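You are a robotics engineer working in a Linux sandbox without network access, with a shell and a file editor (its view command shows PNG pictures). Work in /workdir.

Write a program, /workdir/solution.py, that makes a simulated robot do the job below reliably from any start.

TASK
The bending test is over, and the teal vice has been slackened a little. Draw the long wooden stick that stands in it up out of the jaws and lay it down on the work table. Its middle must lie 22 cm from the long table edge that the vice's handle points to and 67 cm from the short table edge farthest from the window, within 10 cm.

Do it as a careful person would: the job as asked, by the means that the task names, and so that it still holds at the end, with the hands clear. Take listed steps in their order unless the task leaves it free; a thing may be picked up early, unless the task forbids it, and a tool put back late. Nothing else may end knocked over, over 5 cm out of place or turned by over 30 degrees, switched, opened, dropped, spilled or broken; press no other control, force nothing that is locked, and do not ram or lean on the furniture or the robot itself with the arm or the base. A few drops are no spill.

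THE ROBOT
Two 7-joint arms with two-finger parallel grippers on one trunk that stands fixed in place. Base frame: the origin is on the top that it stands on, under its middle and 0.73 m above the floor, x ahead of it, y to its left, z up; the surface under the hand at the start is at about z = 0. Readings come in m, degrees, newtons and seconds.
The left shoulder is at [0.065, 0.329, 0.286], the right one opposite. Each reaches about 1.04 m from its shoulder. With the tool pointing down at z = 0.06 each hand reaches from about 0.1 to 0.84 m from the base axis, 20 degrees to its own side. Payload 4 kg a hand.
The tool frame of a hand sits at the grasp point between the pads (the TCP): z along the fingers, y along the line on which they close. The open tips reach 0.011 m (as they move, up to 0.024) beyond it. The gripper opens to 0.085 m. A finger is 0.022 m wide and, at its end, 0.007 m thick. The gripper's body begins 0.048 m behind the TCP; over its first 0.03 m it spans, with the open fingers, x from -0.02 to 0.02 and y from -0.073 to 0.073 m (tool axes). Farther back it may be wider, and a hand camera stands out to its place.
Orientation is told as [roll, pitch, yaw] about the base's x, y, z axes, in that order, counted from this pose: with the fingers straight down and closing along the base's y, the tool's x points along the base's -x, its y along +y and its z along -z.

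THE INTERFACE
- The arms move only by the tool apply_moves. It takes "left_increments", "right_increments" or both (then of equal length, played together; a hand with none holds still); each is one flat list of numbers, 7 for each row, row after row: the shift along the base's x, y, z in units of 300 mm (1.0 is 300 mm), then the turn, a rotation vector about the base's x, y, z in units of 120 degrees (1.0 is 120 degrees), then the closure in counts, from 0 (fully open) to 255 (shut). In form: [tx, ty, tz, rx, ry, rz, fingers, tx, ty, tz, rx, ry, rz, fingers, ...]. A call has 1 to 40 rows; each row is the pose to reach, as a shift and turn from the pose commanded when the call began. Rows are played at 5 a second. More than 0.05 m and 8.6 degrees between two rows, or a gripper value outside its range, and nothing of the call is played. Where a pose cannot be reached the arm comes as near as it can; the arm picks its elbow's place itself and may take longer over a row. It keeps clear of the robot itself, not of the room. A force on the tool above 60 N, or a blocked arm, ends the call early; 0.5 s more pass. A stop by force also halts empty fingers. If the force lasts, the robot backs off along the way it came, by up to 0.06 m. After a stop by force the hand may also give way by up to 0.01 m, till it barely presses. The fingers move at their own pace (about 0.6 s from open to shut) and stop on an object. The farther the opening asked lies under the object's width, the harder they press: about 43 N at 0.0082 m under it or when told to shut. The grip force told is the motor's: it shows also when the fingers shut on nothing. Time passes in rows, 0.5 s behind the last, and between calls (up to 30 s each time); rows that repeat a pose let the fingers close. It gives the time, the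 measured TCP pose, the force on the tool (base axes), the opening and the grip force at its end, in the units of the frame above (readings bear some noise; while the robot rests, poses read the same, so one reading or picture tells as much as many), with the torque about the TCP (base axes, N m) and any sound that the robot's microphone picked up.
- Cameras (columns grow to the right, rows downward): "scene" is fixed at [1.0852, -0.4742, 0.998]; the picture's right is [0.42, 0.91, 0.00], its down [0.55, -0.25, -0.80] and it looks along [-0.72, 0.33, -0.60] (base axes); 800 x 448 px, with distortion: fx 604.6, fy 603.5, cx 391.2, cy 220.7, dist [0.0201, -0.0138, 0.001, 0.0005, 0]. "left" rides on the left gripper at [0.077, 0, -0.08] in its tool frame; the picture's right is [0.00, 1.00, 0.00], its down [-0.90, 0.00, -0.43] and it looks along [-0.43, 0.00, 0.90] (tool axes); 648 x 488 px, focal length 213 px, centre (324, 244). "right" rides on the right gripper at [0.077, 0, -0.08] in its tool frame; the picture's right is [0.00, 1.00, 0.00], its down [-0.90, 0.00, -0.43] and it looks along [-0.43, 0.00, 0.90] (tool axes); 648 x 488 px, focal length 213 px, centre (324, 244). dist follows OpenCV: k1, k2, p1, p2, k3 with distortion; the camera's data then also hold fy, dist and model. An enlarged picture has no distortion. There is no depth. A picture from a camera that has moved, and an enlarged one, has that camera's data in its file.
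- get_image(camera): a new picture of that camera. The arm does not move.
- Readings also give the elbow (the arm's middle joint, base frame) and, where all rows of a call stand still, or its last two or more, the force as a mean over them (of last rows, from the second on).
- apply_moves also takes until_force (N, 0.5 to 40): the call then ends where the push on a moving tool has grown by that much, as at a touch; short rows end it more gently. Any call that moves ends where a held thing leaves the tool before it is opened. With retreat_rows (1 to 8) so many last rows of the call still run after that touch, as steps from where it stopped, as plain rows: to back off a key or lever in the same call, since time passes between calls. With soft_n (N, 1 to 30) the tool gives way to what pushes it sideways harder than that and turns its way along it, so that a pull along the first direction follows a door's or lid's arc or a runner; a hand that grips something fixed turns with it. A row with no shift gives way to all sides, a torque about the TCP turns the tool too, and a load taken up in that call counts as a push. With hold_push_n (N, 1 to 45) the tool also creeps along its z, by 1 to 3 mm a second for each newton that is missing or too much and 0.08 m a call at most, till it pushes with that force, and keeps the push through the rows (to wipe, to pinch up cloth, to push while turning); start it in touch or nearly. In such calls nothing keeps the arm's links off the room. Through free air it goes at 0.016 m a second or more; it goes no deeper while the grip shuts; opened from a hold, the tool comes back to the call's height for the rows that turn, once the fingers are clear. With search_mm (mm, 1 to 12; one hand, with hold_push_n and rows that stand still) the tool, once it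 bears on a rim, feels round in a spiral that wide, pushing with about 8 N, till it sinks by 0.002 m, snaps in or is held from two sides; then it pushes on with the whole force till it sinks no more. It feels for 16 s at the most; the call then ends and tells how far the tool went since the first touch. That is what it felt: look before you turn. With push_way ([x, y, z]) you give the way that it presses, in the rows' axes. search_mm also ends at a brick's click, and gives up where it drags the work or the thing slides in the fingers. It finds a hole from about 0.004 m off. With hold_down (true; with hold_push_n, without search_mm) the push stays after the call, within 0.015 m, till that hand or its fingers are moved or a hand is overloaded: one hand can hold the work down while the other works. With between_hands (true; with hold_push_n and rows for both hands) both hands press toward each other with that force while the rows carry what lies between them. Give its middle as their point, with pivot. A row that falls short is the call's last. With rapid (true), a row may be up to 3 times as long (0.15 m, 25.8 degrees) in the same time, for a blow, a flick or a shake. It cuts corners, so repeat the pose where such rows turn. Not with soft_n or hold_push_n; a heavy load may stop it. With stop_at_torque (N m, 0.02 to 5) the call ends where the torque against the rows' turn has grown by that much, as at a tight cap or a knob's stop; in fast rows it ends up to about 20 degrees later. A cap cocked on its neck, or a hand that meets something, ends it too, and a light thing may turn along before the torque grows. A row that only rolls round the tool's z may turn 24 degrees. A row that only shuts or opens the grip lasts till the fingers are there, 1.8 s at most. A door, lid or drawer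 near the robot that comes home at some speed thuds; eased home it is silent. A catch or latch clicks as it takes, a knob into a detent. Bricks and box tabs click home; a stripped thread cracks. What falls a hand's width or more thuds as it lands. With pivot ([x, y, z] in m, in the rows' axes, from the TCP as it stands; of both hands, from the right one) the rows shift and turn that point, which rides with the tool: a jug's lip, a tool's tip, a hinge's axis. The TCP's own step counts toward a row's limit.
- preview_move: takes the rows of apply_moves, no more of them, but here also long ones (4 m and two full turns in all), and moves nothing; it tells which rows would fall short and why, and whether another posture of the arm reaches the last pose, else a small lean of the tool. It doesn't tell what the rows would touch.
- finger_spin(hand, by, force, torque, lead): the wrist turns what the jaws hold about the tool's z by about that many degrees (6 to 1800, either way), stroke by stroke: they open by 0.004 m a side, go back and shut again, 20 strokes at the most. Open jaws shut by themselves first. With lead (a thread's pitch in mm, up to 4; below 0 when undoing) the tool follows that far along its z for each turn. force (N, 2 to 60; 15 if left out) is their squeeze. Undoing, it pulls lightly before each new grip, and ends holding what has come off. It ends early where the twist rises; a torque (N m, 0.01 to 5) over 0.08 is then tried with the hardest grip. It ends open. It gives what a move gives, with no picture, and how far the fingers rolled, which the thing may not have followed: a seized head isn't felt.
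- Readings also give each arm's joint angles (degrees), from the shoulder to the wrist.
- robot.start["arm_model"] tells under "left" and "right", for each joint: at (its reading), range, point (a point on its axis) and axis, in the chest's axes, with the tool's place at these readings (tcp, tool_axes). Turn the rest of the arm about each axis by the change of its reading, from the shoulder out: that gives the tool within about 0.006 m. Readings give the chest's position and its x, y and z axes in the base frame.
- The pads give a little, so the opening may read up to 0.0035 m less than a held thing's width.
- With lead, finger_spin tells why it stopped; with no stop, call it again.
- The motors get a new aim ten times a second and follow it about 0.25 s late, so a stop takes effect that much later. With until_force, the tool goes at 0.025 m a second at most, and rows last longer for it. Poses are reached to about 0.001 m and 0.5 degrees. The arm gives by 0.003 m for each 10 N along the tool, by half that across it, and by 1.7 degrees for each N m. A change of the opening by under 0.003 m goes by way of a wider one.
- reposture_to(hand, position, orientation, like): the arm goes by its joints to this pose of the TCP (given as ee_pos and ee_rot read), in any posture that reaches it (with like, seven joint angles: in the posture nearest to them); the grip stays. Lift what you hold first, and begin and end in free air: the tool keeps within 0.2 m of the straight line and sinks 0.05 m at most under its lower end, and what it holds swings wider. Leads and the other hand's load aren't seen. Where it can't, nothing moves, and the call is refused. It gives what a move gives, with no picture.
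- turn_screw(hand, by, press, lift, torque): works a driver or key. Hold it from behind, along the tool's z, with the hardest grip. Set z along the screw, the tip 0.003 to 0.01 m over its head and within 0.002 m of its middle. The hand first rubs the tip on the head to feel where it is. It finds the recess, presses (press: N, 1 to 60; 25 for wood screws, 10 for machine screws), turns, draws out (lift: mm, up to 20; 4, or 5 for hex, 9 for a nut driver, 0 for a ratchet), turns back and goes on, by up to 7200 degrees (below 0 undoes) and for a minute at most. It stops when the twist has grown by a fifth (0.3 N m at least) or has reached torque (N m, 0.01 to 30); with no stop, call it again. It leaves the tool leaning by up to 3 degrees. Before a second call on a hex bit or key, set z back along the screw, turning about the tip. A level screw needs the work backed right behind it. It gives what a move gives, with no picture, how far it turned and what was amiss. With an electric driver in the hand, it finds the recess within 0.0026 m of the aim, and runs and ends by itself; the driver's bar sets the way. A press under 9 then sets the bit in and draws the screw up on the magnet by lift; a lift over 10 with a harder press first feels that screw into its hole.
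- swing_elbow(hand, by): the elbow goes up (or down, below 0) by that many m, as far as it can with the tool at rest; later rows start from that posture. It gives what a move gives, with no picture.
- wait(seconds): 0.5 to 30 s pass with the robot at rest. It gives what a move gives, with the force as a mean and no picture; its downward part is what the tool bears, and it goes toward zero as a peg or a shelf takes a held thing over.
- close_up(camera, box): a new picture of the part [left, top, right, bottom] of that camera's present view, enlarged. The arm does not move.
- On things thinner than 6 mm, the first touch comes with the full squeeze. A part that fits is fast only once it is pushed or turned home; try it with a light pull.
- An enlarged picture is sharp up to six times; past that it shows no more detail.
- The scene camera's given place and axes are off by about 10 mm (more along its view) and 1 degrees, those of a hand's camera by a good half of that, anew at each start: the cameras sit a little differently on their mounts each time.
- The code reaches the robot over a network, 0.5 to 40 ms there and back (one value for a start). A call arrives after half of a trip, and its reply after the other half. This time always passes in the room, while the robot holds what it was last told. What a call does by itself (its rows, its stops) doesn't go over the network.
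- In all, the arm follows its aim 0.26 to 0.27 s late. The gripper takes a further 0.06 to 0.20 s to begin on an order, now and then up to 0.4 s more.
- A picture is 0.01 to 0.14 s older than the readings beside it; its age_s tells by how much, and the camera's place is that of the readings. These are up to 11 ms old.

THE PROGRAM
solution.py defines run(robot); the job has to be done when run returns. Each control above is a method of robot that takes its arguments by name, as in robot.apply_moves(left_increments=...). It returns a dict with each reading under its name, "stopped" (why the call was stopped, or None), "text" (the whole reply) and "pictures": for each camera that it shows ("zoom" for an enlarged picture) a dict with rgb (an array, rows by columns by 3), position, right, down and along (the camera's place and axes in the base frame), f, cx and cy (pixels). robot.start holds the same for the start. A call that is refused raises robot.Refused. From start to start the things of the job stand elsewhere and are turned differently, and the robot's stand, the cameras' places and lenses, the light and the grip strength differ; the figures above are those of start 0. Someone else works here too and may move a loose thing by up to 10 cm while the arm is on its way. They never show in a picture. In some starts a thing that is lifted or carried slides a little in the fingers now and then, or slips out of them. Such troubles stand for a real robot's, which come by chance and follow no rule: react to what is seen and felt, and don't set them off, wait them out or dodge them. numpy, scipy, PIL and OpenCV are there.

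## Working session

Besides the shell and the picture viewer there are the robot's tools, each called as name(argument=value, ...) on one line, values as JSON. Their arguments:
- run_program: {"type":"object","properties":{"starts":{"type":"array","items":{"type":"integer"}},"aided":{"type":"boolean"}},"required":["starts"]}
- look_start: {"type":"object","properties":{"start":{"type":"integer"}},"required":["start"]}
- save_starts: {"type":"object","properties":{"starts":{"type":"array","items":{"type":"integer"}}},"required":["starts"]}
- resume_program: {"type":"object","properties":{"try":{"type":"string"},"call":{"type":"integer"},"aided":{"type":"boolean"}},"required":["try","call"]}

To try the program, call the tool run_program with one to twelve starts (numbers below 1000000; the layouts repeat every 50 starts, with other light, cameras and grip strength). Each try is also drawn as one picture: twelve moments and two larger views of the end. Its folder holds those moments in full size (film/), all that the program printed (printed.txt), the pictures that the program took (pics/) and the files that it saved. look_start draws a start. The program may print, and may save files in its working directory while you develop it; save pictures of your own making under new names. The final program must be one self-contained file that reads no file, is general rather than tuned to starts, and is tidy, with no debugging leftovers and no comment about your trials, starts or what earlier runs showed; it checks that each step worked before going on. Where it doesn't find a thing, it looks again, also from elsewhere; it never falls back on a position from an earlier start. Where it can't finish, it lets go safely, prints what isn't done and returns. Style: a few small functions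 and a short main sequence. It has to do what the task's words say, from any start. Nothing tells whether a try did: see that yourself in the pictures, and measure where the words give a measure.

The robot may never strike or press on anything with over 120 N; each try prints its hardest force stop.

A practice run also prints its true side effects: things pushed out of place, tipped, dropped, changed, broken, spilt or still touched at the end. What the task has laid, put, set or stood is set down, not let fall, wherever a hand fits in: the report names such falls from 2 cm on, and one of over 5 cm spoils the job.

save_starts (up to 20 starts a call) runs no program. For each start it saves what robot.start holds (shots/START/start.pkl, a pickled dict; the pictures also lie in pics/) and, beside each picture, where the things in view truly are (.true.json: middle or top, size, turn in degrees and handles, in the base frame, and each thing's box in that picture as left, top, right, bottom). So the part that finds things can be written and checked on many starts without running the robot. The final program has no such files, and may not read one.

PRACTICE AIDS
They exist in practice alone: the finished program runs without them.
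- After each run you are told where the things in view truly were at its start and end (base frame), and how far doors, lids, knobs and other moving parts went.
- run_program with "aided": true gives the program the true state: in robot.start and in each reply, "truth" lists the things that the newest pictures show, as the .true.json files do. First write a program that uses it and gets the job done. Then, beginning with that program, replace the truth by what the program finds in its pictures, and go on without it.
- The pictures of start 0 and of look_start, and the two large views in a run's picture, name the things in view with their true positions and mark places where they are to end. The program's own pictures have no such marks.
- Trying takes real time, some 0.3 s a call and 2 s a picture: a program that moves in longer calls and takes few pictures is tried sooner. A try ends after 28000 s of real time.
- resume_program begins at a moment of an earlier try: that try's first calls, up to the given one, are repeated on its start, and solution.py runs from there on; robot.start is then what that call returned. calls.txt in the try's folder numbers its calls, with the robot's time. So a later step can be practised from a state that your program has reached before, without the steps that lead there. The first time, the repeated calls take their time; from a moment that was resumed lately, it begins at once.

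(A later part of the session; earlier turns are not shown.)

run_program(starts=[44,45,46,47,48,49])

```text
start 44: the program ran to its end; ended at 93 s after 47 calls; force stops 0; side effects: none; picture: runs/018_start44/film.png
truly, at the start (base frame, m): long wooden stick middle [0.335, 0.272, 0.308], turned 0.0 degrees; work table top [0.285, -0.14, 0.0], turned 0.0 degrees; long wooden stick middle [0.335, 0.272, 0.475], turned to -0.0 degrees (shut 0.0, open 100.0); long wooden stick middle [0.335, 0.272, 0.419], turned to -0.0 degrees (shut 0.0, open 100.0); long wooden stick middle [0.335, 0.272, 0.531], turned to -0.0 degrees (shut 0.0, open 100.0); long wooden stick middle [0.335, 0.272, 0.363], turned to -0.0 degrees (shut 0.0, open 100.0); long wooden stick middle [0.335, 0.272, 0.587], turned to 0.0 degrees (shut 0.0, open 100.0); long wooden stick middle [0.335, 0.272, 0.252], turned to 0.0 degrees (shut 0.0, open 100.0); long wooden stick middle [0.334, 0.272, 0.196], turned to 0.0 degrees (shut 0.0, open 100.0); long wooden stick middle [0.334, 0.272, 0.14], turned to 0.0 degrees (shut 0.0, open 100.0); long wooden stick middle [0.334, 0.272, 0.084], turned to 0.0 degrees (shut 0.0, open 100.0); pine block middle [0.4, 0.02, 0.019], turned 0.0 degrees; vice handle middle [0.251, 0.294, 0.05], turned to 780.0 degrees (shut 0.0, open 4368.0); vice jaw middle [0.31, 0.294, 0.047], slid to 0.0065 (shut 0.0, open 0.036); spare wooden stick middle [0.591, 0.049, 0.003], turned to -0.0 degrees (shut 0.0, open 100.0); long wooden stick middle [0.334, 0.272, 0.028], turned to 0.0 degrees (shut 0.0, open 100.0)
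truly, at the end (base frame, m): long wooden stick middle [0.143, -0.03, 0.005], turned 0.0 degrees; work table top [0.285, -0.14, 0.0], turned 0.0 degrees; long wooden stick middle [0.143, -0.086, 0.005], turned to -0.0 degrees (shut 0.0, open 100.0); long wooden stick middle [0.143, -0.142, 0.005], turned to -0.0 degrees (shut 0.0, open 100.0); pencil middle [0.23, -0.14, 0.004], turned 84.0 degrees; stick offcut middle [0.26, -0.01, 0.003], turned 20.0 degrees; long wooden stick middle [0.143, 0.026, 0.005], turned to 0.0 degrees (shut 0.0, open 100.0); long wooden stick middle [0.143, -0.198, 0.005], turned to -0.0 degrees (shut 0.0, open 100.0); stick offcut middle [0.32, -0.045, 0.003], turned -15.0 degrees; stick offcut middle [0.29, 0.035, 0.003], turned 5.0 degrees; long wooden stick middle [0.143, 0.082, 0.005], turned to -0.0 degrees (shut 0.0, open 100.0); tape measure middle [0.4, -0.15, 0.033], turned 30.0 degrees; long wooden stick middle [0.143, -0.254, 0.005], turned to -0.0 degrees (shut 0.0, open 100.0); pine block middle [0.4, 0.02, 0.019], turned 0.0 degrees; vice handle middle [0.251, 0.294, 0.05], turned to 780.0 degrees (shut 0.0, open 4368.0)
truly, parts that move: long wooden stick turns from 0 (shut) to 100 (open) degrees: -0 at the start, -0 to -0 on the way, -0 at the end; long wooden stick turns from 0 (shut) to 100 (open) degrees: -0 at the start, -0 to -0 on the way, -0 at the end; long wooden stick turns from 0 (shut) to 100 (open) degrees: -0 at the start, -0 to -0 on the way, -0 at the end; long wooden stick turns from 0 (shut) to 100 (open) degrees: -0 at the start, -0 to -0 on the way, -0 at the end; long wooden stick turns from 0 (shut) to 100 (open) degrees: 0 at the start, 0 to 0 on the way, 0 at the end; long wooden stick turns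 from 0 (shut) to 100 (open) degrees: 0 at the start, 0 to 0 on the way, 0 at the end; long wooden stick turns from 0 (shut) to 100 (open) degrees: 0 at the start, 0 to 0 on the way, 0 at the end; long wooden stick turns from 0 (shut) to 100 (open) degrees: 0 at the start, 0 to 0.1 on the way, 0 at the end
Done: the stick lies on the table, its middle 1 cm from the goal.

start 45: the program ran to its end; ended at 95 s after 47 calls; force stops 0; side effects: none; picture: runs/018_start45/film.png
truly, at the start (base frame, m): long wooden stick middle [0.335, 0.272, 0.308], turned 0.0 degrees; work table top [0.285, -0.14, 0.0], turned 0.0 degrees; long wooden stick middle [0.335, 0.272, 0.475], turned to -0.0 degrees (shut 0.0, open 100.0); long wooden stick middle [0.335, 0.272, 0.531], turned to -0.0 degrees (shut 0.0, open 100.0); long wooden stick middle [0.335, 0.272, 0.419], turned to -0.0 degrees (shut 0.0, open 100.0); long wooden stick middle [0.335, 0.272, 0.587], turned to 0.0 degrees (shut 0.0, open 100.0); long wooden stick middle [0.335, 0.272, 0.363], turned to -0.0 degrees (shut 0.0, open 100.0); long wooden stick middle [0.335, 0.272, 0.252], turned to 0.0 degrees (shut 0.0, open 100.0); long wooden stick middle [0.334, 0.272, 0.196], turned to 0.0 degrees (shut 0.0, open 100.0); long wooden stick middle [0.334, 0.272, 0.14], turned to 0.0 degrees (shut 0.0, open 100.0); long wooden stick middle [0.334, 0.272, 0.084], turned to 0.0 degrees (shut 0.0, open 100.0)
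truly, at the end (base frame, m): long wooden stick middle [0.137, -0.048, 0.005], turned -1.0 degrees; work table top [0.285, -0.14, 0.0], turned 0.0 degrees; long wooden stick middle [0.136, -0.104, 0.005], turned to -0.0 degrees (shut 0.0, open 100.0); pencil middle [0.23, -0.14, 0.004], turned 84.0 degrees; long wooden stick middle [0.136, -0.16, 0.005], turned to -0.0 degrees (shut 0.0, open 100.0); long wooden stick middle [0.138, 0.008, 0.005], turned to 0.0 degrees (shut 0.0, open 100.0); stick offcut middle [0.26, -0.01, 0.003], turned 20.0 degrees; stick offcut middle [0.32, -0.045, 0.003], turned -15.0 degrees; long wooden stick middle [0.135, -0.216, 0.005], turned to -0.0 degrees (shut 0.0, open 100.0); long wooden stick middle [0.138, 0.064, 0.005], turned to 0.0 degrees (shut 0.0, open 100.0); stick offcut middle [0.29, 0.035, 0.003], turned 5.0 degrees; tape measure middle [0.4, -0.15, 0.033], turned 30.0 degrees; long wooden stick middle [0.134, -0.272, 0.005], turned to -0.0 degrees (shut 0.0, open 100.0); vice handle middle [0.251, 0.294, 0.05], turned to 780.0 degrees (shut 0.0, open 4368.0); long wooden stick middle [0.139, 0.12, 0.005], turned to 0.0 degrees (shut 0.0, open 100.0); pine block middle [0.4, 0.02, 0.019], turned 0.0 degrees
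truly, parts that move: long wooden stick turns from 0 (shut) to 100 (open) degrees: -0 at the start, -0 to -0 on the way, -0 at the end; long wooden stick turns from 0 (shut) to 100 (open) degrees: -0 at the start, -0 to -0 on the way, -0 at the end; long wooden stick turns from 0 (shut) to 100 (open) degrees: -0 at the start, -0 to -0 on the way, -0 at the end; long wooden stick turns from 0 (shut) to 100 (open) degrees: 0 at the start, 0 to 0 on the way, 0 at the end; long wooden stick turns from 0 (shut) to 100 (open) degrees: -0 at the start, -0 to -0 on the way, -0 at the end; long wooden stick turns from 0 (shut) to 100 (open) degrees: 0 at the start, 0 to 0 on the way, 0 at the end; long wooden stick turns from 0 (shut) to 100 (open) degrees: 0 at the start, 0 to 0 on the way, 0 at the end; long wooden stick turns from 0 (shut) to 100 (open) degrees: 0 at the start, 0 to 0 on the way, 0 at the end
Done: the stick lies on the table, its middle 1 cm from the goal.

start 46: the program ran to its end; ended at 103 s after 53 calls; force stops 0; side effects: none; picture: runs/018_start46/film.png
truly, at the start (base frame, m): long wooden stick middle [0.335, 0.272, 0.308], turned 0.0 degrees; work table top [0.285, -0.14, 0.0], turned 0.0 degrees; long wooden stick middle [0.335, 0.272, 0.475], turned to -0.0 degrees (shut 0.0, open 100.0); long wooden stick middle [0.335, 0.272, 0.419], turned to -0.0 degrees (shut 0.0, open 100.0); long wooden stick middle [0.335, 0.272, 0.531], turned to -0.0 degrees (shut 0.0, open 100.0); long wooden stick middle [0.335, 0.272, 0.363], turned to -0.0 degrees (shut 0.0, open 100.0); long wooden stick middle [0.335, 0.272, 0.587], turned to 0.0 degrees (shut 0.0, open 100.0); long wooden stick middle [0.335, 0.272, 0.252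], turned to 0.0 degrees (shut 0.0, open 100.0); long wooden stick middle [0.334, 0.272, 0.196], turned to 0.0 degrees (shut 0.0, open 100.0); long wooden stick middle [0.334, 0.272, 0.14], turned to 0.0 degrees (shut 0.0, open 100.0); pine block middle [0.4, 0.02, 0.019], turned 0.0 degrees; long wooden stick middle [0.334, 0.272, 0.084], turned to 0.0 degrees (shut 0.0, open 100.0); tape measure middle [0.4, -0.15, 0.033], turned 30.0 degrees; spare wooden stick middle [0.589, -0.006, 0.003], turned to -0.0 degrees (shut 0.0, open 100.0); spare wooden stick middle [0.588, -0.062, 0.003], turned to -0.0 degrees (shut 0.0, open 100.0); vice jaw middle [0.31, 0.294, 0.047], slid to 0.0065 (shut 0.0, open 0.036)
truly, at the end (base frame, m): long wooden stick middle [0.144, -0.037, 0.005], turned 0.0 degrees; work table top [0.285, -0.14, 0.0], turned 0.0 degrees; long wooden stick middle [0.144, -0.093, 0.005], turned to -0.0 degrees (shut 0.0, open 100.0); pencil middle [0.23, -0.14, 0.004], turned 84.0 degrees; long wooden stick middle [0.145, -0.148, 0.005], turned to -0.0 degrees (shut 0.0, open 100.0); stick offcut middle [0.26, -0.01, 0.003], turned 20.0 degrees; long wooden stick middle [0.144, 0.019, 0.005], turned to 0.0 degrees (shut 0.0, open 100.0); long wooden stick middle [0.145, -0.204, 0.005], turned to -0.0 degrees (shut 0.0, open 100.0); stick offcut middle [0.32, -0.045, 0.003], turned -15.0 degrees; stick offcut middle [0.29, 0.035, 0.003], turned 5.0 degrees; long wooden stick middle [0.144, 0.075, 0.005], turned to 0.0 degrees (shut 0.0, open 100.0); tape measure middle [0.4, -0.15, 0.033], turned 30.0 degrees; long wooden stick middle [0.145, -0.26, 0.005], turned to -0.0 degrees (shut 0.0, open 100.0); short wooden stick middle [0.252, 0.603,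 0.003], turned to 0.0 degrees (shut 0.0, open 100.0); pine block middle [0.4, 0.02, 0.019], turned 0.0 degrees
truly, parts that move: long wooden stick turns from 0 (shut) to 100 (open) degrees: -0 at the start, -0 to -0 on the way, -0 at the end; long wooden stick turns from 0 (shut) to 100 (open) degrees: -0 at the start, -0 to -0 on the way, -0 at the end; long wooden stick turns from 0 (shut) to 100 (open) degrees: -0 at the start, -0 to -0 on the way, -0 at the end; long wooden stick turns from 0 (shut) to 100 (open) degrees: -0 at the start, -0 to -0 on the way, -0 at the end; long wooden stick turns from 0 (shut) to 100 (open) degrees: 0 at the start, 0 to 0 on the way, 0 at the end; long wooden stick turns from 0 (shut) to 100 (open) degrees: 0 at the start, 0 to 0 on the way, 0 at the end; long wooden stick turns from 0 (shut) to 100 (open) degrees: 0 at the start, 0 to 0 on the way, 0 at the end; long wooden stick turns from 0 (shut) to 100 (open) degrees: 0 at the start, 0 to 0.1 on the way, 0 at the end
Done: the stick lies on the table, its middle 0 cm from the goal.

start 47: the program ran to its end; ended at 94 s after 47 calls; force stops 0; side effects: none; picture: runs/018_start47/film.png
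truly, at the start (base frame, m): long wooden stick middle [0.335, 0.322, 0.308], turned 0.0 degrees; work table top [0.285, -0.09, 0.0], turned 0.0 degrees; long wooden stick middle [0.335, 0.322, 0.419], turned to -0.0 degrees (shut 0.0, open 100.0); long wooden stick middle [0.335, 0.322, 0.475], turned to -0.0 degrees (shut 0.0, open 100.0); long wooden stick middle [0.335, 0.322, 0.363], turned to -0.0 degrees (shut 0.0, open 100.0); long wooden stick middle [0.335, 0.322, 0.531], turned to -0.0 degrees (shut 0.0, open 100.0); long wooden stick middle [0.335, 0.322, 0.587], turned to 0.0 degrees (shut 0.0, open 100.0); long wooden stick middle [0.335, 0.322, 0.252], turned to 0.0 degrees (shut 0.0, open 100.0); long wooden stick middle [0.334, 0.322, 0.196], turned to 0.0 degrees (shut 0.0, open 100.0); long wooden stick middle [0.334, 0.322, 0.14], turned to 0.0 degrees (shut 0.0, open 100.0); long wooden stick middle [0.334, 0.322, 0.084], turned to 0.0 degrees (shut 0.0, open 100.0); vice jaw middle [0.31, 0.344, 0.047], slid to 0.0065 (shut 0.0, open 0.036); pine block middle [0.4, 0.07, 0.019], turned 0.0 degrees; vice handle middle [0.251, 0.344, 0.05], turned to 780.0 degrees (shut 0.0, open 4368.0); short wooden stick middle [0.255, 0.575, 0.003], turned to -0.0 degrees (shut 0.0, open 100.0); tape measure middle [0.4, -0.1, 0.033], turned 30.0 degrees
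truly, at the end (base frame, m): long wooden stick middle [0.148, -0.006, 0.005], turned 0.0 degrees; work table top [0.285, -0.09, 0.0], turned 0.0 degrees; long wooden stick middle [0.148, -0.062, 0.005], turned to -0.0 degrees (shut 0.0, open 100.0); pencil middle [0.23, -0.09, 0.004], turned 84.0 degrees; long wooden stick middle [0.148, -0.118, 0.005], turned to -0.0 degrees (shut 0.0, open 100.0); long wooden stick middle [0.148, -0.174, 0.005], turned to -0.0 degrees (shut 0.0, open 100.0); long wooden stick middle [0.148, 0.05, 0.005], turned to 0.0 degrees (shut 0.0, open 100.0); stick offcut middle [0.26, 0.04, 0.003], turned 20.0 degrees; short wooden stick middle [0.19, 0.676, 0.003], turned -57.0 degrees; short wooden stick middle [0.223, 0.626, 0.003], turned to -0.0 degrees (shut 0.0, open 100.0); tape measure middle [0.4, -0.1, 0.033], turned 30.0 degrees; stick offcut middle [0.32, 0.005, 0.003], turned -15.0 degrees; long wooden stick middle [0.149, -0.23, 0.005], turned to -0.0 degrees (shut 0.0, open 100.0); short wooden stick middle [0.157, 0.726, 0.003], turned to 0.0 degrees (shut 0.0, open 100.0); short wooden stick middle [0.255, 0.575, 0.003], turned to -0.0 degrees (shut 0.0, open 100.0); long wooden stick middle [0.147, 0.106, 0.005], turned to 0.0 degrees (shut 0.0, open 100.0)
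truly, parts that move: long wooden stick turns from 0 (shut) to 100 (open) degrees: -0 at the start, -0 to -0 on the way, -0 at the end; long wooden stick turns from 0 (shut) to 100 (open) degrees: -0 at the start, -0 to -0 on the way, -0 at the end; long wooden stick turns from 0 (shut) to 100 (open) degrees: -0 at the start, -0 to -0 on the way, -0 at the end; long wooden stick turns from 0 (shut) to 100 (open) degrees: -0 at the start, -0 to -0 on the way, -0 at the end; long wooden stick turns from 0 (shut) to 100 (open) degrees: 0 at the start, 0 to 0 on the way, 0 at the end; long wooden stick turns from 0 (shut) to 100 (open) degrees: 0 at the start, 0 to 0 on the way, 0 at the end; long wooden stick turns from 0 (shut) to 100 (open) degrees: 0 at the start, 0 to 0 on the way, 0 at the end; long wooden stick turns from 0 (shut) to 100 (open) degrees: 0 at the start, 0 to 0.3 on the way, -0 at the end
Done: the stick lies on the table, its middle 1 cm from the goal.

start 48: the program ran to its end; ended at 90 s after 45 calls; force stops 0; side effects: none; picture: runs/018_start48/film.png
truly, at the start (base frame, m): long wooden stick middle [0.335, 0.272, 0.308], turned 0.0 degrees; work table top [0.285, -0.14, 0.0], turned 0.0 degrees; long wooden stick middle [0.335, 0.272, 0.419], turned to -0.0 degrees (shut 0.0, open 100.0); long wooden stick middle [0.335, 0.272, 0.475], turned to -0.0 degrees (shut 0.0, open 100.0); long wooden stick middle [0.335, 0.272, 0.363], turned to -0.0 degrees (shut 0.0, open 100.0); long wooden stick middle [0.335, 0.272, 0.531], turned to -0.0 degrees (shut 0.0, open 100.0); long wooden stick middle [0.335, 0.272, 0.587], turned to 0.0 degrees (shut 0.0, open 100.0); long wooden stick middle [0.335, 0.272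, 0.252], turned to 0.0 degrees (shut 0.0, open 100.0); long wooden stick middle [0.334, 0.272, 0.196], turned to 0.0 degrees (shut 0.0, open 100.0); long wooden stick middle [0.334, 0.272, 0.14], turned to 0.0 degrees (shut 0.0, open 100.0); pine block middle [0.4, 0.02, 0.019], turned 0.0 degrees; long wooden stick middle [0.334, 0.272, 0.084], turned to 0.0 degrees (shut 0.0, open 100.0); vice jaw middle [0.31, 0.294, 0.047], slid to 0.0065 (shut 0.0, open 0.036); spare wooden stick middle [0.591, 0.049, 0.003], turned to -0.0 degrees (shut 0.0, open 100.0); vice handle middle [0.251, 0.294, 0.05], turned to 780.0 degrees (shut 0.0, open 4368.0); spare wooden stick middle [0.589, -0.006, 0.003], turned to -0.0 degrees (shut 0.0, open 100.0)
truly, at the end (base frame, m): long wooden stick middle [0.139, -0.057, 0.005], turned 0.0 degrees; work table top [0.285, -0.14, 0.0], turned 0.0 degrees; long wooden stick middle [0.138, -0.113, 0.005], turned to 0.0 degrees (shut 0.0, open 100.0); pencil middle [0.23, -0.14, 0.004], turned 84.0 degrees; long wooden stick middle [0.139, -0.001, 0.005], turned to -0.0 degrees (shut 0.0, open 100.0); long wooden stick middle [0.138, -0.169, 0.005], turned to 0.0 degrees (shut 0.0, open 100.0); stick offcut middle [0.26, -0.01, 0.003], turned 20.0 degrees; stick offcut middle [0.32, -0.045, 0.003], turned -15.0 degrees; long wooden stick middle [0.139, 0.055, 0.005], turned to -0.0 degrees (shut 0.0, open 100.0); long wooden stick middle [0.137, -0.225, 0.005], turned to -0.0 degrees (shut 0.0, open 100.0); stick offcut middle [0.29, 0.035, 0.003], turned 5.0 degrees; tape measure middle [0.4, -0.15, 0.033], turned 30.0 degrees; long wooden stick middle [0.14, 0.11, 0.005], turned to -0.0 degrees (shut 0.0, open 100.0); pine block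 middle [0.4, 0.02, 0.019], turned 0.0 degrees; long wooden stick middle [0.137, -0.281, 0.005], turned to -0.0 degrees (shut 0.0, open 100.0)
truly, parts that move: long wooden stick turns from 0 (shut) to 100 (open) degrees: -0 at the start, -0 to -0 on the way, -0 at the end; long wooden stick turns from 0 (shut) to 100 (open) degrees: -0 at the start, -0 to -0 on the way, -0 at the end; long wooden stick turns from 0 (shut) to 100 (open) degrees: -0 at the start, -0 to -0 on the way, -0 at the end; long wooden stick turns from 0 (shut) to 100 (open) degrees: -0 at the start, -0 to -0 on the way, -0 at the end; long wooden stick turns from 0 (shut) to 100 (open) degrees: 0 at the start, 0 to 0 on the way, 0 at the end; long wooden stick turns from 0 (shut) to 100 (open) degrees: 0 at the start, 0 to 0 on the way, 0 at the end; long wooden stick turns from 0 (shut) to 100 (open) degrees: 0 at the start, 0 to 0 on the way, 0 at the end; long wooden stick turns from 0 (shut) to 100 (open) degrees: 0 at the start, 0 to 0.2 on the way, 0 at the end
Done: the stick lies on the table, its middle 1 cm from the goal.

start 49: the program ran to its end; ended at 94 s after 47 calls; force stops 0; side effects: none; picture: runs/018_start49/film.png
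truly, at the start (base frame, m): long wooden stick middle [0.335, 0.272, 0.308], turned 0.0 degrees; work table top [0.285, -0.14, 0.0], turned 0.0 degrees; long wooden stick middle [0.335, 0.272, 0.475], turned to -0.0 degrees (shut 0.0, open 100.0); long wooden stick middle [0.335, 0.272, 0.419], turned to -0.0 degrees (shut 0.0, open 100.0); long wooden stick middle [0.335, 0.272, 0.531], turned to -0.0 degrees (shut 0.0, open 100.0); long wooden stick middle [0.335, 0.272, 0.363], turned to -0.0 degrees (shut 0.0, open 100.0); long wooden stick middle [0.335, 0.272, 0.587], turned to 0.0 degrees (shut 0.0, open 100.0); long wooden stick middle [0.335, 0.272, 0.252], turned to 0.0 degrees (shut 0.0, open 100.0); long wooden stick middle [0.334, 0.272, 0.196], turned to 0.0 degrees (shut 0.0, open 100.0); long wooden stick middle [0.334, 0.272, 0.14], turned to 0.0 degrees (shut 0.0, open 100.0); long wooden stick middle [0.334, 0.272, 0.084], turned to 0.0 degrees (shut 0.0, open 100.0); pine block middle [0.4, 0.02, 0.019], turned 0.0 degrees; tape measure middle [0.4, -0.15, 0.033], turned 30.0 degrees; vice jaw middle [0.31, 0.294, 0.047], slid to 0.0065 (shut 0.0, open 0.036); vice handle middle [0.251, 0.294, 0.05], turned to 780.0 degrees (shut 0.0, open 4368.0); spare wooden stick middle [0.589, -0.006, 0.003], turned to -0.0 degrees (shut 0.0, open 100.0)
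truly, at the end (base frame, m): long wooden stick middle [0.145, -0.036, 0.005], turned 1.0 degrees; work table top [0.285, -0.14, 0.0], turned 0.0 degrees; long wooden stick middle [0.146, -0.091, 0.005], turned to -0.0 degrees (shut 0.0, open 100.0); long wooden stick middle [0.147, -0.147, 0.005], turned to -0.0 degrees (shut 0.0, open 100.0); pencil middle [0.23, -0.14, 0.004], turned 84.0 degrees; stick offcut middle [0.26, -0.01, 0.003], turned 20.0 degrees; long wooden stick middle [0.145, 0.02, 0.005], turned to 0.0 degrees (shut 0.0, open 100.0); long wooden stick middle [0.148, -0.203, 0.005], turned to -0.0 degrees (shut 0.0, open 100.0); stick offcut middle [0.32, -0.045, 0.003], turned -15.0 degrees; stick offcut middle [0.29, 0.035, 0.003], turned 5.0 degrees; long wooden stick middle [0.144, 0.076, 0.005], turned to 0.0 degrees (shut 0.0, open 100.0); tape measure middle [0.4, -0.15, 0.033], turned 30.0 degrees; long wooden stick middle [0.148, -0.259, 0.005], turned to -0.0 degrees (shut 0.0, open 100.0); short wooden stick middle [0.19, 0.577, 0.003], turned -57.0 degrees; short wooden stick middle [0.223, 0.527, 0.003], turned to -0.0 degrees (shut 0.0, open 100.0); short wooden stick middle [0.157, 0.627, 0.003], turned to 0.0 degrees (shut 0.0, open 100.0)
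truly, parts that move: long wooden stick turns from 0 (shut) to 100 (open) degrees: -0 at the start, -0 to -0 on the way, -0 at the end; long wooden stick turns from 0 (shut) to 100 (open) degrees: -0 at the start, -0 to -0 on the way, -0 at the end; long wooden stick turns from 0 (shut) to 100 (open) degrees: -0 at the start, -0 to -0 on the way, -0 at the end; long wooden stick turns from 0 (shut) to 100 (open) degrees: -0 at the start, -0 to -0 on the way, -0 at the end; long wooden stick turns from 0 (shut) to 100 (open) degrees: 0 at the start, 0 to 0 on the way, 0 at the end; long wooden stick turns from 0 (shut) to 100 (open) degrees: 0 at the start, 0 to 0 on the way, 0 at the end; long wooden stick turns from 0 (shut) to 100 (open) degrees: 0 at the start, 0 to 0 on the way, 0 at the end; long wooden stick turns from 0 (shut) to 100 (open) degrees: 0 at the start, 0 to 0.2 on the way, -0 at the end
Done: the stick lies on the table, its middle 1 cm from the goal.
```

```bash
cd /workdir; sed -n 19,40p runs/017_start38/calls.txt | tr '\n' ';'; echo; echo; sed -n 19,36p runs/017_start36/calls.txt | tr '\n' ';'; echo; cat runs/01[67]_*/printed.txt | sort | uniq -c; ls runs/017_start38
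```

```text
19 36.9 s apply_moves;20 39.0 s apply_moves;21 41.4 s apply_moves;22 43.9 s wait;23 45.0 s apply_moves;24 47.5 s wait;25 48.6 s apply_moves;26 51.1 s wait;27 52.2 s apply_moves;28 53.4 s apply_moves;29 55.8 s apply_moves;30 57.0 s apply_moves;31 59.5 s wait;32 60.6 s apply_moves;33 68.9 s apply_moves;34 70.0 s apply_moves;35 75.2 s apply_moves;36 76.2 s wait;37 76.3 s get_image;38 80.4 s apply_moves;39 82.1 s apply_moves;40 84.4 s apply_moves;

19 37.7 s apply_moves;20 39.8 s apply_moves;21 42.2 s apply_moves;22 44.7 s wait;23 45.9 s apply_moves;24 48.4 s wait;25 49.6 s apply_moves;26 52.1 s wait;27 53.3 s apply_moves;28 54.4 s apply_moves;29 62.8 s apply_moves;30 64.0 s apply_moves;31 69.1 s apply_moves;32 70.1 s wait;33 70.2 s get_image;34 73.2 s apply_moves;35 75.0 s apply_moves;36 77.2 s apply_moves;
      7 Done: the stick lies on the table, its middle 0 cm from the goal.
     11 Done: the stick lies on the table, its middle 1 cm from the goal.
      3 Done: the stick lies on the table, its middle 4 cm from the goal.
      1 Done: the stick lies on the table, its middle 5 cm from the goal.
      2 Done: the stick lies on the table, its middle 6 cm from the goal.
calls.txt
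film
film.png
pics
printed.txt
solution.py
```

```bash
cd /workdir; python - <<'EOF'
import glob
for d in sorted(glob.glob('runs/01[678]_*')):
    rows=[l.split() for l in open(d+'/calls.txt') if l[0].isdigit()]
    t=[float(r[1]) for r in rows]; k=[r[3] for r in rows]
    first=next(i for i in range(len(k)) if k[i]=='wait' and t[i]-t[i-1]>1.9)
    pull=next(i for i in range(first,len(k)) if t[i]-t[i-1]>6.5)
    short=[i for i in range(first,pull) if k[i]=='apply_moves' and t[i]-t[i-1]>1.7]
    if short: print(d,'pulls that stopped early:',len(short))
EOF
cmp solution.py runs/018_start49/solution.py && cmp solution.py runs/016_start20/solution.py && echo same
```

```text
runs/017_start38 pulls that stopped early: 1
runs/018_start46 pulls that stopped early: 1
same
```

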